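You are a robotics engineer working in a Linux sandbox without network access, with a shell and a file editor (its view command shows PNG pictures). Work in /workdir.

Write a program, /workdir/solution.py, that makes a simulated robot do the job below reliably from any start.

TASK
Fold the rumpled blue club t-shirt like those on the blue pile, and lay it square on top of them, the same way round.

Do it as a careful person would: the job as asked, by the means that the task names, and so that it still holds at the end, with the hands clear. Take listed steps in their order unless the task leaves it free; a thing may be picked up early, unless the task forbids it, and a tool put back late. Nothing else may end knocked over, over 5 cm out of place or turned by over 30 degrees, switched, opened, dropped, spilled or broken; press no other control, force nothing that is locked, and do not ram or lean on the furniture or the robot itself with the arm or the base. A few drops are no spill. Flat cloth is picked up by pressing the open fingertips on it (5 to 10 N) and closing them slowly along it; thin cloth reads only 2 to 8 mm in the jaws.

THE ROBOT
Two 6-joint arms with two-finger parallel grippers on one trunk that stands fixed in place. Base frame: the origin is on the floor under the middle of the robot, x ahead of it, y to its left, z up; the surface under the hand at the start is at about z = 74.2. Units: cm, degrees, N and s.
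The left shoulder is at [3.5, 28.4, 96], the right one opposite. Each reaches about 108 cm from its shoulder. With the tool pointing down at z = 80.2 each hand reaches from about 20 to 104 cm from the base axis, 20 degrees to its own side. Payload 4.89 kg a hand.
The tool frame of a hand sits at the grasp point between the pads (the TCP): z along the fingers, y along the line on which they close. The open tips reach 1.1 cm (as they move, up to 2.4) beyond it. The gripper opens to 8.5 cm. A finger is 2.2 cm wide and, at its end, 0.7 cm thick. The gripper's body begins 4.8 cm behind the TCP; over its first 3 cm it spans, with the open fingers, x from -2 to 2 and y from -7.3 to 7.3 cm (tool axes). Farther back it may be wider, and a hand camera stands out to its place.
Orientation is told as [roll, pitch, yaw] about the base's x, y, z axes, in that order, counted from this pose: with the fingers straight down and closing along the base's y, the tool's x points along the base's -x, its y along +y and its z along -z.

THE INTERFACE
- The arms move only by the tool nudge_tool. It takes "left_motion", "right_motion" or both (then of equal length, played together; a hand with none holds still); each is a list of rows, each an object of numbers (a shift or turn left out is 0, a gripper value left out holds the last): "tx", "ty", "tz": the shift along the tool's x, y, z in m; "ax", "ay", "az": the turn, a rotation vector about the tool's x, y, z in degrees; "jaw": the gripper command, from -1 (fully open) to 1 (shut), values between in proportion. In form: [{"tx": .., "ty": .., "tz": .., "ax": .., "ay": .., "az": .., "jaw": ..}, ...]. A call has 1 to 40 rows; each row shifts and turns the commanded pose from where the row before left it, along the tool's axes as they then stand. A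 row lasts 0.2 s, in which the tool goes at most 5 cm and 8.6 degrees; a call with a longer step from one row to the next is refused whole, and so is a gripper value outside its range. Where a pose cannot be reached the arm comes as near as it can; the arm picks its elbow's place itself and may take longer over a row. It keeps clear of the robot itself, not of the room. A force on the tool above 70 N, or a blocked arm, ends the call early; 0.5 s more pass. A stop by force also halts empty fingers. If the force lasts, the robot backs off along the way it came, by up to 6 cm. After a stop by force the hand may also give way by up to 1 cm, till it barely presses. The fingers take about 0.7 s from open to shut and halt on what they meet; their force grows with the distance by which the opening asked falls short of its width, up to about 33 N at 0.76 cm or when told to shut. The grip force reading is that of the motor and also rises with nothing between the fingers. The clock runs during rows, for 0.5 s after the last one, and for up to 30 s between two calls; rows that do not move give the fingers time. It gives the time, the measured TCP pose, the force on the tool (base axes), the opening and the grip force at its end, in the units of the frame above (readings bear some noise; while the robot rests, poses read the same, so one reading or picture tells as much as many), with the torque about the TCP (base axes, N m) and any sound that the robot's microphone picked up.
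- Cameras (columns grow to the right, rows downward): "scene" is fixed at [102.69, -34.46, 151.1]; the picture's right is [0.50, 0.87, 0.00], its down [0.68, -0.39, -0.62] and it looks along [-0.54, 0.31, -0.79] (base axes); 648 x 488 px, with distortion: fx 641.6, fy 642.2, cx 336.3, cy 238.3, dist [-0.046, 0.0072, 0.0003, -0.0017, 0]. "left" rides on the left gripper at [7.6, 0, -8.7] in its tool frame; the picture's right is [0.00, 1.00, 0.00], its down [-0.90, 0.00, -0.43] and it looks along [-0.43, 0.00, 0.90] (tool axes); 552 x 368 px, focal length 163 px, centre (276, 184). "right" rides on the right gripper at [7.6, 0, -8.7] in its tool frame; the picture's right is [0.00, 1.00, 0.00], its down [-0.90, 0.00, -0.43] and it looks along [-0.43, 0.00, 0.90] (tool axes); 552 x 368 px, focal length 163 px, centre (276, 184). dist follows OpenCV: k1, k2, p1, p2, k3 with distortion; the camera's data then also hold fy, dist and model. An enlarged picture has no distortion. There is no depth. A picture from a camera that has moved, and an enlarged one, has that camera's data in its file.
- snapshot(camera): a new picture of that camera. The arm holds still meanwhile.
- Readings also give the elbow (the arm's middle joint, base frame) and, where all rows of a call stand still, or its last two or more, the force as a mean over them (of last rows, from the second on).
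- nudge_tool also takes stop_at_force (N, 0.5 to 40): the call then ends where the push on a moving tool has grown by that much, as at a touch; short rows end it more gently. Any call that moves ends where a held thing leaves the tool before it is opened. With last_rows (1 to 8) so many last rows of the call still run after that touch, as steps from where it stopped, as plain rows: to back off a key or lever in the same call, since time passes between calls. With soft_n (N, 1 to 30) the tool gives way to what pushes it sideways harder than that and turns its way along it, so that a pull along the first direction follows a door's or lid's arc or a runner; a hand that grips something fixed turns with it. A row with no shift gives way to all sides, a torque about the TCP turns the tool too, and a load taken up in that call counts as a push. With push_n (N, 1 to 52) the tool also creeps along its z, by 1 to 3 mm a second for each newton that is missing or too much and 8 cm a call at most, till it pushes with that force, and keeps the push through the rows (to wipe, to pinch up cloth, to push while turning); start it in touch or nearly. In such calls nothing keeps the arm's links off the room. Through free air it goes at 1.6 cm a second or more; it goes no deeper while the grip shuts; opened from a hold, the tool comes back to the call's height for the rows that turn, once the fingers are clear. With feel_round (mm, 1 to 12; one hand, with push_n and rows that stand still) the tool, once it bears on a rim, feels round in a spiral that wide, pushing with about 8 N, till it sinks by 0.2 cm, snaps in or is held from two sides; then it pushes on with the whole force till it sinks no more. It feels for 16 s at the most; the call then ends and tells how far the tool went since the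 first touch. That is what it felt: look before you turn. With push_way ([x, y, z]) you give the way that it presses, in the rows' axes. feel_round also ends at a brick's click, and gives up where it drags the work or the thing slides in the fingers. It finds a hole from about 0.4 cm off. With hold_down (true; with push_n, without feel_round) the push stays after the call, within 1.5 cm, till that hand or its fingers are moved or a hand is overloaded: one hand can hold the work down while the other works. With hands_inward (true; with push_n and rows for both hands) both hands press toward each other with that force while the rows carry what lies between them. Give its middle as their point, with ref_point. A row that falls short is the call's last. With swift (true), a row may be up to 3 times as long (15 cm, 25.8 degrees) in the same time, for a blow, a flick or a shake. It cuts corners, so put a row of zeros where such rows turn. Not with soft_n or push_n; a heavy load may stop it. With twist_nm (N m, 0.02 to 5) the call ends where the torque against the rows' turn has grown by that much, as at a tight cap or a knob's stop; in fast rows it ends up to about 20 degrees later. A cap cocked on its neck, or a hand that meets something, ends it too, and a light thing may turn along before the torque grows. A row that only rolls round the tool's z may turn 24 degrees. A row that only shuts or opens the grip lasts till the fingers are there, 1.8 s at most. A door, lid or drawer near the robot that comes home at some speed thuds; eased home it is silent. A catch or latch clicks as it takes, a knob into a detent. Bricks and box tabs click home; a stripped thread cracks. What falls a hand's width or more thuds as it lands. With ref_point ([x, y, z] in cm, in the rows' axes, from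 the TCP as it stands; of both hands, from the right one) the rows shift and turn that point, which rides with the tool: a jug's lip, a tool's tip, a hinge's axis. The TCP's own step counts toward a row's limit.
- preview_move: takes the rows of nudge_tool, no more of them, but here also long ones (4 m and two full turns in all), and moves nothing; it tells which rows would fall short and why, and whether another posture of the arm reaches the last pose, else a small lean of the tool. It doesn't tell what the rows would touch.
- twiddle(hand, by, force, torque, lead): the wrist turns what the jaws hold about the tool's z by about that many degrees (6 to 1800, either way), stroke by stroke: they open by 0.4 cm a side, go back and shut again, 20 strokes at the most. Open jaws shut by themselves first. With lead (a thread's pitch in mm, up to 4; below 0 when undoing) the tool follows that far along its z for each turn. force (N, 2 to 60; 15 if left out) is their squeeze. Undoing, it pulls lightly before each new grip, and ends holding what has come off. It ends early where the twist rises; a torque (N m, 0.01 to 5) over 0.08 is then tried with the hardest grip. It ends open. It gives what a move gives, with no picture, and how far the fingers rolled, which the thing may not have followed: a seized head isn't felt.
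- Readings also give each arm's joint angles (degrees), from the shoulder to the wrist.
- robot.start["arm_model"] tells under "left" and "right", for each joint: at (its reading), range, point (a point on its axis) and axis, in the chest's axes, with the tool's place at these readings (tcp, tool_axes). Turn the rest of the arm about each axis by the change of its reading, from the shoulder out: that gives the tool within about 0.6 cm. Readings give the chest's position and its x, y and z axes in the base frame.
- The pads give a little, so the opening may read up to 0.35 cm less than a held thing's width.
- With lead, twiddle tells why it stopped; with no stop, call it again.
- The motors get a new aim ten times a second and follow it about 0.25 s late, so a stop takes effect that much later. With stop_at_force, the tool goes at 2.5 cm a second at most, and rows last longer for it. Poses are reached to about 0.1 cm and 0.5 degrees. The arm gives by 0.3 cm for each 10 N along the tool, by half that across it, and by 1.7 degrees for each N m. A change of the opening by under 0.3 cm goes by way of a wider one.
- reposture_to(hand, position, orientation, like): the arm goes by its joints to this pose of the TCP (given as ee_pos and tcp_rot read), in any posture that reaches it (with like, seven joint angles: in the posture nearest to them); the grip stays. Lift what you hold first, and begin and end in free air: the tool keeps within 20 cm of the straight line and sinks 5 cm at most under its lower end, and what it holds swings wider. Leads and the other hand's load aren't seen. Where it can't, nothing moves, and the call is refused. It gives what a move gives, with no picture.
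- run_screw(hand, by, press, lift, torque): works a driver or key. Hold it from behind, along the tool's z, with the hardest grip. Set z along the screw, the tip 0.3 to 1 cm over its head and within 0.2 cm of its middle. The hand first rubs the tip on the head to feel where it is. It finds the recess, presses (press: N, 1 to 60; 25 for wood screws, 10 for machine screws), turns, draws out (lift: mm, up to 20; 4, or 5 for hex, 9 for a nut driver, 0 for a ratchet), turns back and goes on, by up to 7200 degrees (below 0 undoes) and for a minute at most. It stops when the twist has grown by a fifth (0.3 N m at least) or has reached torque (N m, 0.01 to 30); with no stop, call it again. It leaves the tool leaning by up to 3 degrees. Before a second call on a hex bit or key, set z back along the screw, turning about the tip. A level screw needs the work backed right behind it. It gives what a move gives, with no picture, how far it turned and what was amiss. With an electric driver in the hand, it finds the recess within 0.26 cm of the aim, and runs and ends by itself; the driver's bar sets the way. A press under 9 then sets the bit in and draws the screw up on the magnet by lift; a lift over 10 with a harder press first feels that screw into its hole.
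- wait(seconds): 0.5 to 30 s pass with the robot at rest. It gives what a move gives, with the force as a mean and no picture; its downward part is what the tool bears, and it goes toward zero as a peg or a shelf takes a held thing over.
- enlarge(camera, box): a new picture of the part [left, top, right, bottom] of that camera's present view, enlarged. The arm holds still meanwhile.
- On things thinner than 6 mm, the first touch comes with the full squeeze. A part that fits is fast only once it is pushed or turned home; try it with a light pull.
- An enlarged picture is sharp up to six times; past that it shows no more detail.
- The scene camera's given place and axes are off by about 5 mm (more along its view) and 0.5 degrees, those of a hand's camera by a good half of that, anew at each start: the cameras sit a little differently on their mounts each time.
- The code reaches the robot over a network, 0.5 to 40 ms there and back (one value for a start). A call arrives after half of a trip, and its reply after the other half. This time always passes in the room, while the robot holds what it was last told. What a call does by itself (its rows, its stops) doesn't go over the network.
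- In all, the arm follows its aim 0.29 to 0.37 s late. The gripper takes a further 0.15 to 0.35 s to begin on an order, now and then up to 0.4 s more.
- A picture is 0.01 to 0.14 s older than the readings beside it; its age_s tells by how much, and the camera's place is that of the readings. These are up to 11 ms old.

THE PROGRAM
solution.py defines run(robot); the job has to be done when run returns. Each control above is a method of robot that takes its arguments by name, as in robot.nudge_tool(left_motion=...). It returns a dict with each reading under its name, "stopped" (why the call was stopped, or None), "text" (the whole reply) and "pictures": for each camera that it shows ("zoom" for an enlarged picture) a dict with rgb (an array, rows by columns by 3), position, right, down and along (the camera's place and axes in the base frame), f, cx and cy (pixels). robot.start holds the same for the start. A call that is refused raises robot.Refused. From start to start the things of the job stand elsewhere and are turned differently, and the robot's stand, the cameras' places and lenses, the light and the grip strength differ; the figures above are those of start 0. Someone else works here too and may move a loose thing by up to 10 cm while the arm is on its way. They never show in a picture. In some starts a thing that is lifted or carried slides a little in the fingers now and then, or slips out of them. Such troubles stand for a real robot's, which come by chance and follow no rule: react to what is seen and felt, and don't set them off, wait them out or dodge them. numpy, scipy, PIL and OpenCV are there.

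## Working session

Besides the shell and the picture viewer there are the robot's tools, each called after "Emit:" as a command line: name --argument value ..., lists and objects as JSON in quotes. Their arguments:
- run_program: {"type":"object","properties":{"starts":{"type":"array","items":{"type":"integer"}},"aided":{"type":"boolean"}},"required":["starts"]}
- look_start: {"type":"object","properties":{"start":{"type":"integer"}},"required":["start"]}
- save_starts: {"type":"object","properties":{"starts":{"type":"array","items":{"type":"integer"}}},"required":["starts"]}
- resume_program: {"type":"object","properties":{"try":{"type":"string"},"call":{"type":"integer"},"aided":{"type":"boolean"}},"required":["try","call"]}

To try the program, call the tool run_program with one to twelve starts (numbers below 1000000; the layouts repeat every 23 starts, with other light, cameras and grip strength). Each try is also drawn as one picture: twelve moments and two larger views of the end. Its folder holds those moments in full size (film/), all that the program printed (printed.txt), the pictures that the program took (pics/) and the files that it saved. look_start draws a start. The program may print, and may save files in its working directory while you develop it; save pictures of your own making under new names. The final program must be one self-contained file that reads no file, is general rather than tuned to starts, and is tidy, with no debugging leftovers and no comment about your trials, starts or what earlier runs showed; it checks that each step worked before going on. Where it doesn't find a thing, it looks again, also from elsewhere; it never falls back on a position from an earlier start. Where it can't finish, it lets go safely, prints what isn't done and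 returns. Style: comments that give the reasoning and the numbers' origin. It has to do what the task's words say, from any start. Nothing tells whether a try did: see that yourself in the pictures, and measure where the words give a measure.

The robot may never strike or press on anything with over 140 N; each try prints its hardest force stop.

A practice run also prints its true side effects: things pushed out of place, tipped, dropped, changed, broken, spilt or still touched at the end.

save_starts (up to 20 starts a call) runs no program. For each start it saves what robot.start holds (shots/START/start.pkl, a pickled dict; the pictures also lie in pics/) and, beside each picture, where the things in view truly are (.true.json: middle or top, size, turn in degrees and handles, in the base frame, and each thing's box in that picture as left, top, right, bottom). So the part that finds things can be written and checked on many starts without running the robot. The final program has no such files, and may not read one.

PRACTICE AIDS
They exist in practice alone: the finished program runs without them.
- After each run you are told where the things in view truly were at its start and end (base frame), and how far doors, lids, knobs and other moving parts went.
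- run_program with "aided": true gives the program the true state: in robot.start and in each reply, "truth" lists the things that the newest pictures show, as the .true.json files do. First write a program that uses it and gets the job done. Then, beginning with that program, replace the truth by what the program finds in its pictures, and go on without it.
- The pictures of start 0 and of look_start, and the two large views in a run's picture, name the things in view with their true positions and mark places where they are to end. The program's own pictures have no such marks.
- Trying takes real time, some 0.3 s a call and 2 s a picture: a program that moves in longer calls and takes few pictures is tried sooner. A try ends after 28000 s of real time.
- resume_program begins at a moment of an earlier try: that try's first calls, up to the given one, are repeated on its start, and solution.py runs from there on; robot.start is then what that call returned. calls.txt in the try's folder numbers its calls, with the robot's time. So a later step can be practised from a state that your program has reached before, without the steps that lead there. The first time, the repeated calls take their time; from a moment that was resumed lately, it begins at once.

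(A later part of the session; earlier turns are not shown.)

```bash
cd /workdir && cat src/z_job.py src/g_hands.py
```

```text
# ---------------------------------------------------------------- the job

MOST_STEPS = 40
MOST_STEPS = 12  # DEV
# What differs between the ways to hang the shirt from both hands: how much it matters that the
# jaws close across the hands' line, their opening, how deep the cloth hangs, and the most that
# the hands can be apart.
Kind = collections.namedtuple("Kind", "name strictness opening depth widest")
BY_ENDS = Kind("ends", LOOSE, NARROW, DIAGONAL + 2, 53)
BY_FLANK = Kind("flank", LOOSE, NARROW, FROM_FLANK, 38)
BY_SHOULDERS = Kind("shoulders", STRICT, NARROW, FROM_SHOULDERS, 27)
BY_CREASE = Kind("crease", STRICT, WIDE, FROM_CREASE, 40)
# One such hold: its own cost, the two places (the left hand's first), the lays that may follow,
# the hands' distance once the cloth is taut, and the sides that will then lie tucked under.
Hold = collections.namedtuple("Hold", "kind cost points lays span tucked", defaults=[()])


def landmark(cloth, shape, point):
    """Where to pinch the corner of the real cloth that is nearest to this corner of the fitted
    shape, and whether another layer is in the way (see Fold.overlap)."""
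    place = shape.where(point)
    out = unit(place - shape.where(0.9 * point))
    near = cloth.near(place, 6)
    if not len(near):
        return place, 2
    overlap = shape.overlap(point)
    if not overlap or cloth.distance(place)[0] > -3.5:
        corner = near[np.argmax(near @ out - 0.5 * np.abs((near - place) @ across(out)))]
        place = cloth.near(corner, 3.4).mean(0)
    return place, overlap


def within_edge(cloth, line):
    """The point 2 cm before this line, of points 0.2 cm apart, last leaves the cloth."""
    inside = np.flatnonzero(cloth.distance(line) < 0)
    return line[inside[-1] - 10] if len(inside) > 10 else None


def crease_ends(cloth, spread, side):
    """The two places to pinch for this side's crease, 2 cm within the cloth's real ends."""
    x = np.arange(HEM - 4, NECK + 4, 0.2)
    y = np.full_like(x, CREASE)
    if len(spread.creases) == 1:    # make up for half of the first crease's error, for the width
        y = CREASE + 0.5 * (CREASE - spread.crease(-side, x))
    line = spread.place(np.c_[x, side * (y - 0.3)])     # the soft fold bulges by that much
    if np.sum(cloth.distance(line) < 0) > 100:
        return np.array([within_edge(cloth, line), within_edge(cloth, line[::-1])])


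def is_neat(cloth, spread):
    """Flat, with nothing sticking out, and creased about where the pile's shirts are."""
    creases = np.array([spread.crease(side, np.array([-18, 0, 18])) for side in spread.creases])
    return (spread.misfit(cloth) < 0.8 and spread.errors(cloth).max() < 3 and spread.pleat < 3
            and np.abs(creases - CREASE).max() < 2.2
            and np.abs(creases.mean(0) - CREASE).max() * len(creases) < 2.4)


class Job:
    """Each step begins with a fresh look, so a shirt that has slipped, been moved or fallen
    badly is simply taken up again from the state that it is in."""

    def __init__(self, robot):
        self.rig = Rig(robot)
        self.hands = Hands(self.rig)
        self.library = FoldLibrary()
        self.bench = self.planner = None
        self.steps = []
        self.tucked = ()        # the sides that should be lying tucked under
        self.chance = np.random.default_rng(0)

    def run(self):
        self.bench = Bench(self.rig)
        self.planner = Planner(self.bench)
        cloth = self.bench.heap
        for _ in range(MOST_STEPS):
            try:
                if self.step(cloth or self.bench.find_shirt()):
                    return
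            except Mishap as mishap:
                dev("MISHAP", mishap)  # DEV
                self.steps.append("mishap")
                self.recover()
            cloth = None
        self.bench.find_shirt()  # DEV
        raise Stuck("the shirt would not lie as it should")

    def step(self, cloth):
        """Do the most advanced thing that the shirt's state allows. True when all is done."""
        if cloth is None:
            return self.unstack()
        spread = fit_spread(cloth, self.tucked)
        neat = spread and self.tucked and is_neat(cloth, spread)
        dev_state(cloth, spread, None, neat)  # DEV
        if neat and len(self.tucked) == 2 and self.tries("stack") < 3:
            return self.stack(spread)
        if neat and len(self.tucked) == 1 and self.tries("tuck") < 3 and self.tuck(cloth, spread):
            return False
        if spread and spread.misfit(cloth) > 2.1:
            spread = None
        holds = []
        if spread and spread.face_up and self.tries("crease") < 3:
            holds += self.crease_holds(cloth, spread)
        if spread and not self.tucked and self.tries("shoulders") < 2:
            holds += self.shoulder_holds(cloth, spread)
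        folds = fit_fold(cloth, self.library) if cloth.area > 620 and len(self.tucked) < 2 else []
        dev_state(cloth, spread, folds, neat)  # DEV
        shapes = [(fold.misfit + fold.doubt, fold) for fold in folds[:1]]
        shapes += [(spread.misfit(cloth) + 0.2, spread)] if spread else []
        off, shape = min(shapes, key=lambda pair: pair[0], default=(np.inf, None))
        if off < 1.55 and self.tries("flank") < 4:
            holds += self.flank_holds(cloth, shape)
        if self.rehang(holds):
            return False
        if self.steps[-1:] == ["corner"] or self.steps[-3:] == ["corner", "ends", "mishap"]:
            if (not self.tries("ends") or cloth.area < 700) and self.rehang(self.end_holds(cloth)):
                return False
        self.take_corner(cloth, shape if off < 1.55 else None)
        return False

    def tries(self, name):
        """How often this step was begun since the shirt last hung from one corner."""
        return list(itertools.takewhile(lambda step: step != "corner", self.steps[::-1])).count(name)

    def whim(self):
        """A random cost that grows with recent mishaps, so that they are not simply repeated."""
        return self.chance.uniform(0, 6 * self.steps[-4:].count("mishap"))

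    def begin(self, name, grips, opening, outline):
        self.steps.append(name)
        dev("STEP", name, *[x for h in grips for x in (h, grips[h])])  # DEV
        self.hands.pinch(grips, opening)
        self.bench.expected = bounds(outline, 6)

    def recover(self):
        """After a mishap, set down whatever is still held."""
        rig, hands = self.rig, self.hands
        for _ in range(3):
            try:
                high = [h for h in hands.holding if rig.width(h) >= HELD
                        and rig.aim[h][2] > self.bench.ground(rig.aim[h][:2]) + 5]
                if high:
                    hand = min(high, key=lambda h: self.planner.cone_lays(h).costs.min())
                    hands.keep(hand)
                    self.steps.append("corner")
                    self.trail_alone(hand)
                elif hands.holding:
                    hands.release(vec(0, 0))
                return
            except Mishap as mishap:
                dev("MISHAP again", mishap)  # DEV
                continue
        raise Stuck("the arms are blocked")

    def take_corner(self, cloth, shape):
        """Hang the shirt from one corner, which shakes out any tangle, and trail it."""
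        options = [(-40 * sharp + self.chance.uniform(0, self.steps.count("corner")), point)
                   for _, point, sharp in cloth.tips()]
        for side in (1, -1) if shape else ():   # from a hem corner the opposite cuff hangs lowest
            point, overlap = landmark(cloth, shape, CORNER * [1, side])
            options.append((10 * overlap - 27, point))
        self.take_best_corner([option for option in options if cloth.distance(option[1])[0] < 0], cloth)

    def take_best_corner(self, options, cloth):
        best = np.inf, None
        for (cost, point), hand in itertools.product(options, HANDS):
            lays = self.planner.cone_lays(hand)
            cost += lays.costs.min() + self.whim()
            if cost < best[0] and point[0] > 1.2 - RIM:
                grips, strain = choose_grips(self.rig, {hand: point}, vec(1, 0), 0,
                                             {hand: (lays.ends[np.argmin(lays.costs)], 0)})
                best = min(best, (cost + strain, grips), key=lambda option: option[0])
        if best[1] is None:
            raise Stuck("the shirt is out of reach")
        self.begin("corner", best[1], NARROW, cloth.edge)
        self.trail_alone(*best[1])

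    def trail_alone(self, hand):
        lays, here = self.planner.cone_lays(hand), self.hands.middle()
        lay = lays.some(np.argmin(lays.costs + length(lays.before(CONE) - here) / 100))
        self.tucked = ()
        self.bench.expected = bounds(lay.place(grid([0, CONE + 4], [-11, 11])), 6)
        stations = lay.stations(CONE, 0, None)
        self.hands.carry([(0.8 * here + 0.2 * stations[0][0], TABLE + 38, 0, None), *stations])
        self.hands.release(lay.ways)

    def end_holds(self, cloth):
        """The trailed shirt by its two ends. Between two opposite corners it hangs with a single
        fold, which can be recognised."""
        return [Hold(BY_ENDS, -length(a[0] - b[0]) - 15 * (a[2] + b[2]), np.array([a[1], b[1]]),
                     self.planner.ends_lays(sense), ENDS_SPAN)
                for a, b in itertools.permutations(cloth.tips(), 2) for sense in (1, -1)
                if length(a[0] - b[0]) > 28]

    def flank_holds(self, cloth, shape):
        """By the cuff and the hem corner of one side. No cloth lies beyond that line, so the
        shirt hangs in one layer and can be laid flat, either side up."""
        holds = []
        for side in (1, -1):
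            points, overlaps = zip(*(landmark(cloth, shape, point) for point in flank_hold(side)))
            if max(overlaps) < 2 and length(points[0] - points[1]) > 20:
                true_side = side if shape.face_up else -side
                holds += [Hold(BY_FLANK, 25 + 8 * sum(overlaps) + (0 if up else 3), np.array(points)[::order],
                               self.planner.flank_lays(true_side, order, up), length(CUFF - CORNER))
                          for order in (1, -1) for up in (True, False)]
        return holds

    def shoulder_holds(self, cloth, spread):
        """By the shoulders. The body is a tube; hanging thus, it loses any twist."""
        x = np.arange(8, NECK + 2, 0.2)
        points = [within_edge(cloth, spread.place(np.c_[x, np.full_like(x, y)]))
                  for _, y in shoulder_hold()[::1 if spread.face_up else -1]]
        if any(point is None or spread.misfit(cloth, point) > 1.2 for point in points):
            return []
        eager = -25 * (START % 2 and not self.tries("shoulders"))  # DEV
        return [Hold(BY_SHOULDERS, 12
                     + eager  # DEV
                     , np.array(points)[::order], self.planner.shoulder_lays(order),
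                     2 * SHOULDER[1]) for order in (1, -1)]

    def crease_holds(self, cloth, spread):
        """The face-up shirt by the line of its first crease. That draws out any pleat, and as
        it is trailed down again the flap comes to lie underneath."""
        holds = []
        for side in {1, -1} - set(spread.creases):
            points = crease_ends(cloth, spread, side)
            doubt = np.array([np.inf] if points is None else [spread.misfit(cloth, p) for p in points])
            if doubt.max() < 1.0:
                cost = 15 * np.maximum(doubt - 0.4, 0).sum() + 15 * max(self.tries("crease") - 1, 0)
                holds += [Hold(BY_CREASE, cost, points[::order], self.planner.crease_lays(side, order),
                               length(points[0] - points[1]), (side,)) for order in (1, -1)]
        return holds

    def lift(self, here, lay, depth, turn, span):
        """Stations from the table to the end of a lay; at the second the shirt hangs free."""
        over = (here + lay.before(depth / 2)) / 2
        return [(over, TABLE + 0.8 * depth, turn / 2, None), *lay.stations(depth, turn, span)]

    def rehang(self, holds):
        """Take the best of these holds, lift the shirt, stretch it and trail it down again.
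        False if none is within reach."""
        planner, hands = self.planner, self.hands
        options = []
        for hold in holds:
            if hold.points[:, 0].min() > 1.2 - RIM:
                pinch = planner.pair(hold.points[None], hold.kind.strictness)[0]
                costs = (hold.lays.costs + hold.cost + self.whim()
                         + planner.turn_cost(hold.points[0] - hold.points[1], hold.lays.lines))
                options += [(costs[k] + min(pinch, 15), costs[k], hold, hold.lays.some(k))
                            for k in np.argsort(costs)[:2]]
        best = np.inf, None
        for estimate, cost, hold, lay in sorted(options, key=lambda option: option[0])[:14]:
            if estimate < best[0] - 1:
                turn = planner.turn(hold.points[0] - hold.points[1], lay.lines)
                grips, strain = self.try_out(hold.points, hold.kind.strictness, self.lift(
                    hold.points.mean(0), lay, hold.kind.depth, turn, hold.span))
                dev("  option", hold.kind.name, hold.points, "own", float(hold.cost), "lay", lay.costs, lay.ends, bearing(lay.ways), "turn", turn, "estimate", estimate - cost, "strain", strain)  # DEV
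                if cost + strain < best[0] and strain < 45:
                    best = cost + strain, (grips, hold, lay)
        if best[1] is None:
            return False
        grips, hold, lay = best[1]
        name, _, opening, depth, widest = hold.kind
        self.begin(name, grips, opening, lay.place(grid([-2, depth + 2], [-26, 26])))
        self.tucked = ()
        stations = lambda: self.lift(hands.middle(), lay, depth, planner.turn(hands.bar(), lay.lines), None)
        hands.carry(stations()[:2])
        hands.stretch(widest)
        hands.carry(stations()[2:])
        self.tucked = hold.tucked
        hands.release(lay.ways)
        return True

    def try_out(self, points, strictness, stations):
        """The grips for two points and the cost of going on through the stations, in thought."""
        line = points[0] - points[1]
        end, _, turn, span = stations[-1]
        spoke = turned(unit(line), turn) * (span or length(line)) / 2
        grips, cost = choose_grips(self.rig, dict(zip(HANDS, points)), line, strictness,
                                   dict(left=(end + spoke, turn), right=(end - spoke, turn)))
        try:
            return grips, cost + (self.rig.sweep(grips, stations)[1] if grips else 0)
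        except Mishap:
            return None, np.inf

    def tuck(self, cloth, spread):
        """Lift the second side by its crease line just until its flap hangs, and trail it back."""
        side = -self.tucked[0]
        points = crease_ends(cloth, spread, side)
        if points is None or points[:, 0].min() < 1.2 - RIM:
            return False
        out = turned(vec(0, side), spread.angle)
        arc = [(points.mean(0) - back * out, TABLE + height, 0, None) for back, height in ARC]
        grips, cost = min((self.try_out(points[::order], STRICT, arc) for order in (1, -1)),
                          key=lambda option: option[1])
        dev("  option tuck", points, cost)  # DEV
        if cost > 30:
            return False
        self.begin("tuck", grips, WIDE, spread.outline())
        self.tucked = (1, -1)
        self.hands.carry(arc, step=3.5)
        self.hands.release(out)
        return True

    def draw(self, spread, shift, order):
        """Draw the strip lengthwise by one end, and find it again."""
        along = heading(spread.angle) * shift
        points = np.array([spread.place([x, np.sign(y) * (spread.crease(np.sign(y), x) - 2.5)])
                           for x, y in end_hold(shift)[::order]])
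        end = points.mean(0) + along
        floor = self.bench.ground(points + along).max()
        stations = [(points.mean(0), floor + 3, 0, None), (end, floor + 3, 0, None), (end, floor + 1.5, 0, None)]
        grips, cost = self.try_out(points, LOOSE, stations)
        dev("  option draw", points, shift, cost)  # DEV
        if not grips:
            raise Mishap("the strip is out of reach")
        self.begin("draw", grips, WIDE, spread.outline() + along)
        self.hands.carry(stations, step=3)
        self.hands.release(unit(along))
        guess = Spread(spread.p + vec(0, *along, *[0] * 7), (1, -1))
        cloth = self.bench.find_shirt()
        spread = cloth and fit_spread(cloth, (1, -1), guess)
        dev_state(cloth, spread, None, is_neat(cloth, spread))  # DEV
        if not spread or spread.misfit(cloth) > 1.2:
            raise Mishap("the strip has come undone")
        return spread

    def stack(self, spread):
        """Lift the strip by its middle, which folds it in half, and trail it onto the pile."""
        bench, planner, hands = self.bench, self.planner, self.hands
        pile = bench.pile = bench.find_pile(bench.pile.place(PACK_MIDDLE), spread.outline())
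        place = lambda points: spread.place(points)[None]
        costs = {None: planner.halving(place), **planner.drawing(place)}
        choice = min(costs, key=lambda key: costs[key][0])
        dev("  halving", costs[None], choice, costs[choice])  # DEV
        if choice:
            spread = self.draw(spread, *choice)
        way = -heading(pile.angle)
        lay = Lays(pile.place([HALFWAY + WIDE / 2, 0]), way, -1, 0)
        turn = planner.turn(heading(spread.angle + 90), lay.lines)
        # Clear of the table, over the pile's far end, and then forward as fast as down.
        stations = [(spread.place([HALFWAY, 0]), TABLE + 27, 0, None)] + [
            (lay.before(back), PILE_TOP + height, turn, None)
            for back, height in ((24, 24), (23, 20), (6, 5.5), (0, 1.5))]
        options = []
        for inset in (INSET, INSET - 0.6, INSET - 1.2):     # the arms may need more room
            points = spread.place([(HALFWAY, side * (spread.crease(side, HALFWAY) - inset)) for side in (1, -1)])
            grips, cost = self.try_out(points, 3 * STRICT, stations)
            options.append((cost + 10 * (INSET - inset), grips))
            dev("  option stack", points, cost)  # DEV
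            if cost < 6:
                break
        _, grips = min(options, key=lambda option: option[0])
        if not grips:
            self.steps.append("stack")
            return False
        self.begin("stack", grips, WIDE, bench.pile_outline(0))
        self.tucked = ()
        hands.carry(stations[:2], step=3.5)
        hands.carry([(end, z, 0, None) for end, z, _, _ in stations[2:]], step=3)
        hands.release(way)
        return bench.lies_square(bench.look_at_pile()) or self.unstack()

    def unstack(self):
        """Take a shirt that lies badly on the pile off again, to start afresh."""
        bench = self.bench
        cloth = bench.look_at_pile()
        if cloth is None or self.steps.count("unstack") == 3:
            raise Stuck("the shirt does not lie square on the pile")
        self.steps.append("unstack")
        dev("STEP unstack")  # DEV
        if START < 1000: raise Stuck("DEV: not square")  # DEV
        # Where it overhangs, the cloth is surely the loose shirt; else its middle is tried.
        places = [bench.pile.place(PACK_MIDDLE + [x, 0]) for x in (0, 6)]
        options = [(2 * max(-bench.off_pile(p), 0) ** 0.5, p) for p in places + [tip[1] for tip in cloth.tips()]
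                   if not -2 < bench.off_pile(p) < 4]
        self.take_best_corner(options, cloth)
        return False

    def finish(self):
        """Let go of whatever is held, and clear the hands."""
        try:
            self.recover()
            self.rig.travel({h: self.rig.idle(h) for h in HANDS})
        except (Stuck, Mishap) as trouble:
            print("The hands could not be cleared:", trouble)


def dev_state(cloth, spread, folds, neat):  # DEV
    v = cloth.view; im = np.ascontiguousarray(v.rgb[::-1, ::-1, ::-1])  # DEV
    px = lambda p: np.int32(np.array(v.shape)[::-1] - 1 - v.cells(p)[:, ::-1])  # DEV
    text = f"A{cloth.area:.0f} P{cloth.print_area:.0f}"  # DEV
    if folds: text += f" fold {folds[0].misfit:.2f}+{folds[0].doubt:.1f} up{folds[0].face_up:d}"  # DEV
    if spread: text += f" {'U' if spread.face_up else 'D'}{spread.misfit(cloth):.2f} x{spread.errors(cloth).max():.1f} p{spread.pleat:.1f} b{spread.bend:.0f} " + " ".join(str(c.round(1)) for c in spread.creases.values()) + " neat" * bool(neat)  # DEV
    if folds:  # DEV
        for q, t in zip(px(folds[0].where(PATTERN.edge)), (folds[0].beyond(PATTERN.edge) > 0) == folds[0].flap_on_top): cv2.circle(im, tuple(q), 1, (0, 255, 255) if t else (60, 60, 255), -1)  # DEV
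    elif spread:  # DEV
        for q in px(spread.outline())[::2]: cv2.circle(im, tuple(q), 1, (0, 255, 0), -1)  # DEV
    cv2.imwrite(f"s{_n[0]:02d}.png", im); dev("STATE", _n[0], text)  # DEV


def run(robot):
    robot = DevResume(robot)  # DEV
    job = Job(robot)
    try:
        job.run()
    except (Stuck, Mishap) as trouble:
        print("The shirt is not folded and stacked:", trouble)
    job.finish()
# ---------------------------------------------------------------- handling cloth

PRESS = 8.0         # N on the open fingertips; the task asks for 5 to 10
# Openings to pinch with. The narrow one tends to take the top of two sheets alone, the wide one
# gathers all layers. The gathered ridge holds half the opening's length of cloth.
NARROW, WIDE = 3.8, 5.0
HELD = 0.1          # cm: cloth reads 0.2 to 0.8 in the jaws, empty jaws read 0


class Hands:
    """Pinching, carrying and letting go."""

    def __init__(self, rig):
        self.rig = rig
        self.holding = []

    def go(self, *legs, **options):
        stopped = self.rig.move(*legs, **options)
        if stopped:
            raise Mishap(stopped)

    def check(self):
        empty = [h for h in self.holding if self.rig.width(h) < HELD]
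        if empty:
            raise Mishap(f"nothing in the {empty[0]} hand")

    def poses(self):
        return {h: self.rig.aim[h] for h in self.holding}

    def middle(self):
        return np.mean([pose[:2] for pose in self.poses().values()], 0)

    def bar(self):
        """From the right hand to the left."""
        return self.rig.aim["left"][:2] - self.rig.aim["right"][:2]

    def pinch(self, grips, opening):
        """Press the open fingertips on the cloth, close them along it, and lift a little."""
        rig = self.rig
        at = lambda z, **more: dict({h: raised(pose, z) for h, pose in grips.items()}, **more)
        above = at(10)
        if (not all(rig.arms[h].fits(pose)[0] for h, pose in above.items())
                or len(above) == 2 and rig.gap(**above)[0] < APART):
            above, _ = rig.together(above)
        rig.travel({h: above.get(h, rig.idle(h)) for h in HANDS}, opening)
        self.go(at(2), at(0.6, step=1))
        self.holding = list(grips)
        self.go(at(0.6, rows=4), at(0.6, opening=0, rows=3), push_n=PRESS)
        self.go(at(2, step=1))
        self.check()

    def carry(self, stations, step=4.9):
        path, _ = self.rig.sweep(self.poses(), stations)
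        self.go(*[dict(poses, step=step) for poses in path])
        self.check()

    def stretch(self, most):
        """Draw the hands apart until the cloth between them is just taut."""
        to = lambda span: self.rig.sweep(
            self.poses(), [(self.middle(), self.rig.aim["left"][2], 0, span)])[0]
        if most - length(self.bar()) > 0.5:
            taut = self.rig.move(*to(most), stop_at_force=2.5)
            self.check()
            if taut:        # the stop comes 0.3 s late, that is 0.8 cm a hand
                self.go(*to(length(self.bar()) - 1.0))
        dev("span", length(self.bar()))  # DEV

    def keep(self, hand):
        """Leave the cloth to this hand alone."""
        for other in set(self.holding) - {hand}:
            self.go({other: self.rig.aim[other], "opening": 3.5})
            self.rig.travel({other: self.rig.idle(other)})
        self.holding = [hand]

    def release(self, way):
        """Open, and brush the pinched ridge outwards while rising."""
        poses, self.holding = self.poses(), []
        away = lambda z: self.rig.together(
            {h: pose + vec(*1.5 * way, z, 0, 0, 0) for h, pose in poses.items()})[0]
        self.go(dict(poses, opening=3.5), away(0.5), away(8))
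```

```bash
cd /workdir && cat src/b_arms.py src/c_eyes.py
```

```text
# ---------------------------------------------------------------- the arms
# A pose is [x, y, z, yaw, lean x, lean y]: the point between the shut fingertips, the turn of
# the upright tool, and how far the fingers then slant towards x and y. Such poses can be
# blended linearly. The jaws close across the yaw; the camera sits against it.

TIP = 2.4                               # shut fingertips beyond the TCP
UPRIGHT = np.diag([-1.0, 1.0, -1.0])    # the tool's axes at no turn
CAMERA = vec(7.6, 0, -8.7 - TIP)        # from the fingertips, in tool axes
# From robot.start["arm_model"]: upper arm, forearm, side step, wrist, wrist to fingertips.
UPPER, FORE, OFFSET, WRIST, TOOL = 42.5, 39.2, 13.4, 10.0, 24.2 + TIP
SPAN = (20.0, UPPER + FORE - 1.2)       # shoulder to wrist, short of folded up and of straight
# Corners of the gripper's body, of the camera and of the flange, from the fingertips.
SHELL = np.vstack([grid([-2, 2], [-5, 5], [-7.2]), grid([10], [-2.5, 2.5], [-9.5, -13]),
                   grid([-4.5, 4.5], [-4.5, 4.5], [-14])])
# Balls on the hand, and the radii of all balls from the shoulder out. They hold the room that
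# the robot itself keeps between its arms, as preview_move reports it.
ON_HAND = np.array([[0, 0, -21], [0, 0, -15], [0, 0, -9.5], [0, 0, -3.5], CAMERA])
RADII = np.float32([7.5, 7, 6.5, 8, 9.7, 8.7, 7.5, 5.8, 5.8, 5.8, 5.8, 6, 5.5, 5.7, 5.5,
                    4.8, 4.8, 5, 3.3, 4])
APART = 1.8                             # the robot refuses a move from 1.3 between the balls
LEANS = np.vstack([size * heading(np.arange(count) * 360 / count) for size, count
                   in ((0, 1), (10, 6), (20, 8), (30, 12), (40, 12), (50, 12), (60, 12))])


def room_between(left, right):
    """The least distance between two sets of balls."""
    squares = (np.sum(left ** 2, -1)[..., None] + np.sum(right ** 2, -1)[..., None, :]
               - 2 * left @ np.swapaxes(right, -1, -2))
    return np.min(np.sqrt(np.maximum(squares, 0)) - RADII[:, None] - RADII, (-1, -2))


def tool_axes(poses):
    poses = np.atleast_2d(poses)
    zero = np.zeros(len(poses))
    lean = Rotation.from_rotvec(np.c_[poses[:, 5], -poses[:, 4], zero], degrees=True)
    yaw = Rotation.from_rotvec(np.c_[zero, zero, poses[:, 3]], degrees=True)
    return (lean * yaw).as_matrix() @ UPRIGHT


def raised(pose, by):
    return pose + vec(0, 0, by, 0, 0, 0)


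class Arm:
    """What one arm can reach, worked out for many poses at once."""

    def __init__(self, side, root):
        self.side, self.root = side, root
        self.ground = lambda points: TABLE

    def distance(self, points):
        return length(points[..., :2] - self.root[:2])

    def solve(self, poses):
        """The elbow-up posture for each pose, and whether it is within the joints' ranges."""
        poses = np.atleast_2d(poses)
        axes = tool_axes(poses)
        tool = axes[:, :, 2]
        hub = poses[:, :3] - TOOL * tool - self.root
        radius = np.maximum(length(hub[:, :2]), OFFSET + 1e-6)
        swing = bearing(hub) + self.side * np.degrees(np.arcsin(OFFSET / radius))
        out = np.c_[heading(swing), np.zeros(len(poses))]
        link = np.cross(tool, np.c_[across(out), np.zeros(len(poses))])
        bent = length(link)             # near 0 the wrist is singular
        link /= np.maximum(bent, 1e-6)[:, None]
        wrist = hub - WRIST * link
        ahead = np.sum(wrist * out, 1)
        span = np.hypot(ahead, wrist[:, 2])
        cosine = (span ** 2 + UPPER ** 2 - FORE ** 2) / (2 * span * UPPER)
        lift = np.arctan2(wrist[:, 2], ahead) + np.arccos(np.clip(cosine, -1, 1))
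        up = vec(0, 0, 1)
        elbow = UPPER * (np.cos(lift)[:, None] * out + np.sin(lift)[:, None] * up)
        fore_end = ahead[:, None] * out + wrist[:, 2:] * up
        joints = np.stack([elbow, fore_end, wrist, hub], 1) + self.root
        # The last joint's turn, counted on past 180 degrees as the pose's yaw is.
        roll = np.degrees(np.arctan2(np.sum(np.cross(link, axes[:, :, 0]) * tool, 1),
                                     -np.sum(link * axes[:, :, 0], 1)))
        rough = poses[:, 3] - self.facing(poses)
        roll = rough + wrap(roll - rough)
        within = ((span > SPAN[0]) & (span < SPAN[1]) & (ahead > 8) & (radius > OFFSET + 6)
                  & (bent > 0.35) & (np.abs(roll) < 168))
        return axes, joints, within

    def facing(self, poses):
        """The yaw at which the last joint stands about in the middle of its range."""
        return bearing(poses[..., :2] - self.root[:2]) + self.side * 12

    def unwound(self, poses):
        """The same poses, with the yaw counted from that middle."""
        poses = np.array(poses, float)
        middle = self.facing(poses)
        poses[..., 3] = middle + wrap(poses[..., 3] - middle)
        return poses

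    def fits(self, poses):
        """Within reach, with the gripper's body and camera clear of the table and the pile."""
        poses = np.atleast_2d(poses)
        axes, _, within = self.solve(poses)
        shell = poses[:, None, :3] + np.einsum("nij,kj->nki", axes, SHELL)
        return within & np.all(shell[..., 2] > self.ground(shell[..., :2]) + 1.2, 1)

    def slants(self, pose):
        """The slants with which the fingertips can be at the pose's place, and their costs:
        best are a small one and the pose's own."""
        leans = np.vstack([pose[4:], turned(LEANS, bearing(pose[:2] - self.root[:2]))])
        poses = np.c_[np.tile(pose[:4], (len(leans), 1)), leans]
        middle = self.facing(pose)
        poses[:, 3] = np.clip(pose[3], middle - 155, middle + 155)
        # Slanted jaws need more height to open.
        lowest = self.ground(pose[:2]) + 1 + 1.2 * np.sin(np.radians(length(leans)))
        poses[:, 2] = np.maximum(pose[2], lowest)
        costs = (length(leans) / 30) ** 2 + (length(leans - pose[4:]) / 20) ** 2
        good = self.fits(poses)
        return poses[good], costs[good]

    def reaching(self, pose):
        """The pose, slanted as its reach needs, and failing that drawn in or pushed out."""
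        out = unit(pose[:2] - self.root[:2])
        for shift in sorted(range(-40, 25, 2), key=abs):
            poses, costs = self.slants(pose + vec(*shift * out, 0, 0, 0, 0))
            if len(poses):
                return poses[0] if self.fits(pose)[0] else poses[np.argmin(costs)]
        raise Mishap("a pose is out of reach")

    def stretch(self, points, z):
        """The distance at table height that is as hard to reach as these points at height z."""
        return self.distance(points) + 0.4 * max(z - 90, 0)

    def rough(self, points, z):
        """Poses at these points with about the outward slant that their distance needs."""
        lean = np.interp(self.stretch(points, z), [88, 95, 100, 104, 107], [0, 14, 27, 40, 55])
        return np.c_[points, np.full(len(points), z), self.facing(points),
                     lean[:, None] * heading(bearing(points - self.root[:2]))]

    def balls(self, poses):
        """Centres of the balls that cover the arm, for each pose."""
        poses = np.atleast_2d(poses)
        axes, joints, _ = self.solve(poses)
        elbow, fore_end, wrist, hub = np.moveaxis(joints, 1, 0)
        # The upper arm lies as far to the side of the forearm as the wrist does.
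        inward = at_height(-self.side * OFFSET * across(heading(bearing(fore_end - self.root))), 0)
        links = ([self.root + inward + k * (elbow - self.root) for k in np.linspace(0, 1, 6)]
                 + [elbow + k * (fore_end - elbow) for k in np.linspace(0, 1, 6)]
                 + [(fore_end + wrist) / 2, wrist, hub])
        hand = poses[:, None, :3] + np.einsum("nij,kj->nki", axes, ON_HAND)
        return np.float32(np.concatenate([np.stack(links, 1), hand], 1))


class Rig:
    """The robot's arms and cameras, in a working frame that can be laid on the mat."""

    def __init__(self, robot):
        self.robot, self.reading = robot, robot.start
        self.opening = {h: robot.start[h + "_grip_width"] for h in HANDS}
        self.set_frame(vec(0, 0), 0)

    def set_frame(self, origin, angle):
        self.origin = vec(*origin, 0)
        self.turn = Rotation.from_euler("z", -angle, degrees=True).as_matrix()
        start = self.robot.start
        self.arms = {}
        for hand, side in zip(HANDS, (1, -1)):
            root = vec(*start["chest position"]) + start["arm_model"][hand]["point"][0]
            self.arms[hand] = Arm(side, self.local(root))
        self.aim = {h: self.arms[h].unwound(self.measured(h)) for h in HANDS}

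    def local(self, point):
        return self.turn @ (np.asarray(point, float) - self.origin)

    def measured(self, hand):
        turn = Rotation.from_euler("xyz", self.reading[hand + "_tcp_rot"], degrees=True)
        axes = self.turn @ turn.as_matrix() @ UPRIGHT
        tool = axes[:, 2]
        lean = unit(tool[:2]) * np.degrees(np.arccos(np.clip(-tool[2], -1, 1)))
        upright = Rotation.from_rotvec([-lean[1], lean[0], 0], degrees=True).as_matrix() @ axes
        return vec(*self.local(self.reading[hand + "_ee_pos"]) + TIP * tool,
                   bearing(-upright[:, 0]), *lean)

    def force(self, hand):
        return self.turn @ self.reading[hand + "_wrist_force"]

    def width(self, hand):
        return self.reading[hand + "_grip_width"]

    def idle(self, hand):
        """Beside the trunk and well above the table, out of the other hand's view and way."""
        arm = self.arms[hand]
        place = self.local([38, 56 * arm.side, 108])
        return arm.unwound(vec(*place, bearing(self.turn[:, 0]), 0, 0))

    def gap(self, left, right):
        """The least room between the two arms, for each pair of poses."""
        return room_between(self.arms["left"].balls(left), self.arms["right"].balls(right))

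    def best_pair(self, options):
        """From poses and costs by hand, the cheapest that keep the arms apart, and their cost.
        A hand that is not named is idle."""
        sets = [options.get(h) or (self.idle(h)[None], np.zeros(1)) for h in HANDS]
        costs = sets[0][1][:, None] + sets[1][1]
        best = None, np.inf
        if costs.size:
            left, right = (self.arms[h].balls(poses) for h, (poses, _) in zip(HANDS, sets))
            order = np.argsort(costs, axis=None)[:6000]
            for batch in np.split(order, [4, 60, 400, 1500, 3000]):
                if not len(batch) or costs.flat[batch[0]] >= best[1]:
                    break
                i, j = np.unravel_index(batch, costs.shape)
                room = room_between(left[i], right[j])
                # Some room to spare is wanted for the way there.
                totals = np.where(room < APART, np.inf, costs[i, j] + 0.12 * np.maximum(6 - room, 0) ** 2)
                k = np.argmin(totals)
                if totals[k] < best[1]:
                    poses = dict(left=sets[0][0][i[k]], right=sets[1][0][j[k]])
                    best = {h: poses[h] for h in options}, totals[k]
        return best

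    def together(self, wanted):
        """The wanted poses, slanted so that they are within reach and apart, and failing that
        all shifted alike. Also gives the length of that shift."""
        for size in (0, 1.5, 3, 5, 8, 12, 17, 23):
            found = [self.best_pair({h: self.arms[h].slants(pose + vec(*shift, 0, 0, 0, 0))
                                     for h, pose in wanted.items()})
                     for shift in size * heading(np.arange(0, 360, 45 if size else 360))]
            poses, _ = min(found, key=lambda pair: pair[1])
            if poses:
                return poses, size
        raise Mishap("the hands cannot be there together")

    def sweep(self, poses, stations):
        """The poses that take one hand, or two as if joined by a bar, through stations:
        (middle, height, turn from now, span or None). Also gives a cost for all that had to
        be slanted or shifted. Long stretches are divided, so that a turn goes round."""
        places = np.array([pose[:2] for pose in poses.values()])
        middle = places.mean(0)
        spokes = dict(zip(poses, (0.5 * unit(place - middle) for place in places)))
        yaws = {h: pose[3] for h, pose in poses.items()}
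        last = vec(*middle, np.mean([pose[2] for pose in poses.values()]), 0,
                   length(places[0] - places[-1]))
        path, cost = [], 0.0
        for place, z, turn, span in stations:
            station = vec(*place, z, turn, span or last[4])
            pieces = max(length(station[:3] - last[:3]) / 14.5, abs(station[3] - last[3]) / 17)
            for state in np.linspace(last, station, int(pieces) + 2)[1:]:
                wanted = {h: vec(*state[:2] + turned(spokes[h], state[3]) * state[4], state[2],
                                 yaws[h] + state[3], *turned(pose[4:], state[3] - last[3]))
                          for h, pose in poses.items()}
                before, (poses, shift) = poses, self.together(wanted)
                halfway = {h: (before[h] + poses[h]) / 2 for h in poses}
                if len(poses) == 2 and self.gap(**halfway)[0] < APART:
                    path.append(self.together(halfway)[0])
                    cost += 1
                path.append(poses)
                # High up a shift does no harm; low down it moves the cloth on the table.
                cost += shift * np.interp(state[2] - TABLE, [8, 35], [1, 0.1])
                cost += 0.1 * sum((length(pose[4:]) / 30) ** 2 for pose in poses.values())
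                last = state
        return path, cost

    def rows(self, hand, start, end, count, opening):
        poses = np.linspace(start, end, count + 1)
        axes = tool_axes(poses)
        shifts = np.diff(poses[:, :3] - TIP * axes[:, :, 2], axis=0) / 100
        shifts = np.einsum("nji,nj->ni", axes[:-1], shifts)
        turns = Rotation.from_matrix(axes[:-1].transpose(0, 2, 1) @ axes[1:]).as_rotvec(True)
        rows = [dict(zip(("tx", "ty", "tz", "ax", "ay", "az"), map(float, row)))
                for row in np.c_[shifts, turns].round(6)]
        opening = self.opening[hand] if opening is None else opening
        for row, width in zip(rows, np.linspace(self.opening[hand], opening, count + 1)[1:]):
            row["jaw"] = float(np.clip(1 - width / 4.25, -1, 1))
        self.opening[hand] = opening
        return rows

    def move(self, *legs, **options):
        """Play legs in one go. A leg gives poses by hand, and may give "opening" (of these
        hands' jaws, in cm), "step" (cm a row) and "rows" (the least number of them).
        Returns why the robot stopped early, if it did."""
        hands = [h for h in HANDS if any(h in leg for leg in legs)]
        rows = {h: [] for h in hands}
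        for leg in legs:
            ends = {h: leg.get(h, self.aim[h]) for h in hands}
            count = leg.get("rows", 1)
            for hand, end in ends.items():
                change = end - self.aim[hand]
                turn = abs(change[3]) + length(change[4:])
                shift = length(change[:3]) + TIP * np.radians(length(change[4:]))
                count = max(count, int(np.ceil(max(shift / leg.get("step", 4.9), turn / 8.5))))
            for hand, end in ends.items():
                opening = leg.get("opening") if hand in leg else None
                rows[hand] += self.rows(hand, self.aim[hand], end, count, opening)
                self.aim[hand] = end
        for first in range(0, len(rows[hands[0]]), 40):
            motions = {h + "_motion": rows[h][first:first + 40] for h in hands}
            try:
                self.reading = self.robot.nudge_tool(**motions, **options)
            except self.robot.Refused as refusal:
                self.reading = dict(self.reading, stopped=f"refused: {refusal}")
            if self.reading["stopped"]:
                break
        dev_move(self, hands, len(rows[hands[0]]), options)  # DEV
        stopped = self.reading["stopped"]
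        for hand in hands:
            pose, aim = self.measured(hand), self.aim[hand]
            pose[3] = aim[3] + wrap(pose[3] - aim[3])
            if not stopped and length(pose[:3] - aim[:3]) > 2.0:
                stopped = "fell short"
            # Rows are relative, so small errors add up; only a loaded arm is off its aim.
            if stopped or "push_n" in options or length(self.force(hand)) < 2.5:
                self.aim[hand] = pose
        return stopped

    def route(self, hand, end):
        """Waypoints through free air: up, across and down."""
        arm, start = self.arms[hand], self.aim[hand]
        ends = np.array([start, end])
        ends[:, 2] = np.maximum(ends[:, 2], TABLE + 10)     # over the pile and the heap
        return np.array([start] + [arm.reaching(p) for p in np.linspace(*ends, 5)] + [end])

    def travel(self, ends, opening=None, detour=True):
        """Empty hands to their poses: together if they keep apart, else one after the other,
        else by way of their idle places."""
        routes = {h: self.route(h, ends[h]) if h in ends else np.tile(self.aim[h], (7, 1))
                  for h in HANDS}
        left, right = routes["left"], routes["right"]
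        stay = lambda pose: np.tile(pose, (6, 1))
        orders = [(left, right),
                  (np.vstack([left, stay(left[-1])]), np.vstack([stay(right[0]), right])),
                  (np.vstack([stay(left[0]), left]), np.vstack([right, stay(right[-1])]))]
        dense = lambda poses: np.linspace(poses[:-1], poses[1:], 4)[1:].reshape(-1, 6)
        rooms = [min(self.gap(dense(a), dense(b)).min(), APART) for a, b in orders]
        if max(rooms) < 0.5 and detour and len(ends) == 2:
            self.travel({h: self.idle(h) for h in HANDS}, detour=False)
            return self.travel(ends, opening, detour=False)
        if max(rooms) < min(-1, self.gap(left[0], right[0])[0] - 1):
            raise Mishap("the arms would meet")
        poses = dict(zip(HANDS, orders[int(np.argmax(rooms))]))
        legs = [{h: poses[h][k] for h in ends} for k in range(1, len(poses["left"]))
                if any(length(poses[h][k] - poses[h][k - 1]) > 0.01 for h in ends)]
        legs = legs or [dict(ends)]
        legs[min(1, len(legs) - 1)]["opening"] = opening
        stopped = self.move(*legs)
        if stopped:
            raise Mishap("on the way: " + stopped)

    def camera(self, picture):
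        """A picture with its camera's place and axes in the working frame."""
        axes = {k: self.turn @ picture[k] for k in ("right", "down", "along")}
        return dict(picture, position=self.local(picture["position"]), **axes)
# ---------------------------------------------------------------- pictures

CLEAR_ROWS = 200        # in a hand camera's picture the fingers begin below this row


def project(camera, points):
    offset = np.asarray(points, float) - camera["position"]
    depth = np.maximum(offset @ camera["along"], 1e-3)
    return np.stack([camera["cx"] + camera["f"] * (offset @ camera["right"]) / depth,
                     camera["cy"] + camera["f"] * (offset @ camera["down"]) / depth], -1)


def hand_camera(pose):
    """Where the hand's camera would be at this pose (the task's figures for its mount)."""
    axes = tool_axes(pose)[0]
    return dict(position=pose[:3] + axes @ CAMERA, right=axes[:, 1], f=163, cx=276, cy=184,
                down=axes @ vec(-0.9, 0, -0.43), along=axes @ vec(-0.43, 0, 0.9))


def corners(low, high):
    return np.array([low, [high[0], low[1]], high, [low[0], high[1]]], float)


def disc(radius):
    size = 2 * int(round(radius)) + 1
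    return cv2.getStructuringElement(cv2.MORPH_ELLIPSE, (size, size))


def morph(mask, kind, radius):
    return cv2.morphologyEx(mask.astype(np.uint8), kind, disc(radius)).astype(bool)


class Chart:
    """A raster over a rectangle of the table; rows run along x and columns along y."""

    def __init__(self, low, high, scale):
        self.low, self.scale = np.asarray(low, float), scale
        self.shape = tuple(np.ceil((high - self.low) * scale).astype(int))

    def points(self):
        return self.place(np.moveaxis(np.indices(self.shape), 0, -1))

    def place(self, cells):
        return self.low + (cells + 0.5) / self.scale

    def cells(self, points):
        return (points - self.low) * self.scale - 0.5

    def read(self, raster, points):
        where = np.moveaxis(self.cells(np.atleast_2d(points)), -1, 0)
        return ndimage.map_coordinates(raster, where, order=1, mode="nearest", output=float)

    def fill(self, polygon):
        mask = np.zeros(self.shape, np.uint8)
        cv2.fillPoly(mask, [np.int32(self.cells(polygon)[:, ::-1] * 16)], 1, shift=4)
        return mask.astype(bool)

    def outside(self, mask):
        """Signed distance from the mask's edge in cm, negative within."""
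        distance = ndimage.distance_transform_edt
        return np.where(mask, 0.5 - distance(mask), distance(~mask) - 0.5) / self.scale

    def outline(self, mask):
        found, _ = cv2.findContours(mask.astype(np.uint8), cv2.RETR_EXTERNAL, cv2.CHAIN_APPROX_NONE)
        return self.place(max(found, key=len)[:, 0, ::-1])

    def patches(self, mask, least):
        """The mask's connected parts of at least this many square cm, largest first."""
        labels, _ = ndimage.label(mask)
        areas = np.bincount(labels.ravel())[1:] / self.scale ** 2
        return [labels == k + 1 for k in np.argsort(-areas) if areas[k] >= least]


def hull(points):
    return cv2.convexHull(np.float32(points))[:, 0].astype(float)


class View(Chart):
    """A picture laid flat on a level plane, and its colours."""

    def __init__(self, camera, low, high, z, scale, last_row=None):
        super().__init__(low, high, scale)
        self.eye, self.z = camera["position"], z
        pixels = np.float32(project(camera, at_height(self.points(), z)) - 0.5)
        rows, columns = camera["rgb"].shape[:2]
        self.seen = np.all((pixels >= 0) & (pixels <= [columns - 1, last_row or rows - 1]), -1)
        pixels[~self.seen] = -9
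        self.rgb = cv2.remap(camera["rgb"], pixels, None, cv2.INTER_CUBIC)
        smooth = cv2.GaussianBlur(np.float32(self.rgb), (0, 0), 0.8) + 2
        # Logs of colour ratios do not depend on shade. Red against green is about -0.5 on the
        # mat, -0.35 on the shirt and 0 on the table; blue against green -0.1, 0.45 and 0.05.
        red, blue = np.log(smooth[..., 0] / smooth[..., 1]), np.log(smooth[..., 2] / smooth[..., 1])
        self.green = self.seen & (red < -0.28) & (blue < 0.16) & (smooth[..., 1] > 30)
        if self.green.sum() > 60 * scale ** 2:      # the mat tells this camera's colour cast
            red -= np.median(red[self.green]) + 0.52
            blue -= np.median(blue[self.green]) + 0.10
        self.shade = np.log(smooth.sum(-1))
        self.blue = self.seen & (blue > 0.19) & (blue - red > 0.42)
        self.yellow = self.seen & (red > 0) & (blue < -0.35)
        self.pale = self.seen & ~self.blue & (red > -0.22) & (smooth[..., 1] > 50)

    def hidden_by(self, polygon, top):
        """The part of this view that is covered by an upright block."""
        stretch = (self.eye[2] - self.z) / (self.eye[2] - top)
        return self.fill(hull(np.vstack([polygon, self.eye[:2] + (polygon - self.eye[:2]) * stretch])))


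def viewpoint(arm, low, high):
    """The pose from which the camera sees the rectangle most nearly from above, and how far
    off its middle that is. The picture is clear from 23 degrees behind the fingers' line to 31
    ahead of it, and far wider sideways."""
    middle = (low + high) / 2
    height = max(26.0, 1.02 * (high - low)[0], 0.45 * (high - low)[1])
    inward = unit(arm.root[:2] - middle)
    for offset in sorted(range(-30, 70, 3), key=abs):
        eye = middle + offset * inward
        angles = np.degrees(np.arctan2(vec(low[0], high[0]) - eye[0], height))
        sideways = np.degrees(np.arctan2(middle[1] - eye[1], height))
        for roll in (0, 0.5, 1):
            pose = vec(0, 0, 0, 0, angles.mean() - 4, roll * sideways)
            pose[:3] = vec(*eye, TABLE + height) - tool_axes(pose)[0] @ CAMERA
            pose = arm.unwound(pose)
            if arm.fits(pose)[0]:
                return pose, abs(offset)
    return None, np.inf


def look(rig, low, high, z=TABLE, scale=5):
    """A view of the rectangle, by the hand that is placed better, with the other out of it."""
    options = {h: viewpoint(rig.arms[h], low, high) for h in HANDS}
    hand = min(HANDS, key=lambda h: options[h][1] + 0.1 * rig.arms[h].distance((low + high) / 2))
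    if options[hand][0] is None:
        raise Stuck("no hand can look there")
    rig.travel({h: options[h][0] if h == hand else rig.idle(h) for h in HANDS})
    return glance(rig, hand, low, high, z, scale)


def glance(rig, hand, low, high, z, scale):
    """A view of the rectangle from where the hand is."""
    pixels = project(hand_camera(rig.aim[hand]), at_height(corners(low, high), z))
    first = np.clip(pixels.min(0) - 3, 0, [512, CLEAR_ROWS - 40])
    last = np.clip(pixels.max(0) + 3, first + 30, [552, CLEAR_ROWS])
    reply = rig.robot.enlarge(camera=hand, box=[int(k) for k in (*first, *last)])
    camera = rig.camera(reply["pictures"]["zoom"])
    last_row = camera["cy"] + (CLEAR_ROWS - 184) * camera["f"] / 163
    view = View(camera, low, high, z, scale, min(last_row, len(camera["rgb"]) - 1))
    dev_view(view, camera)  # DEV
    return view
```

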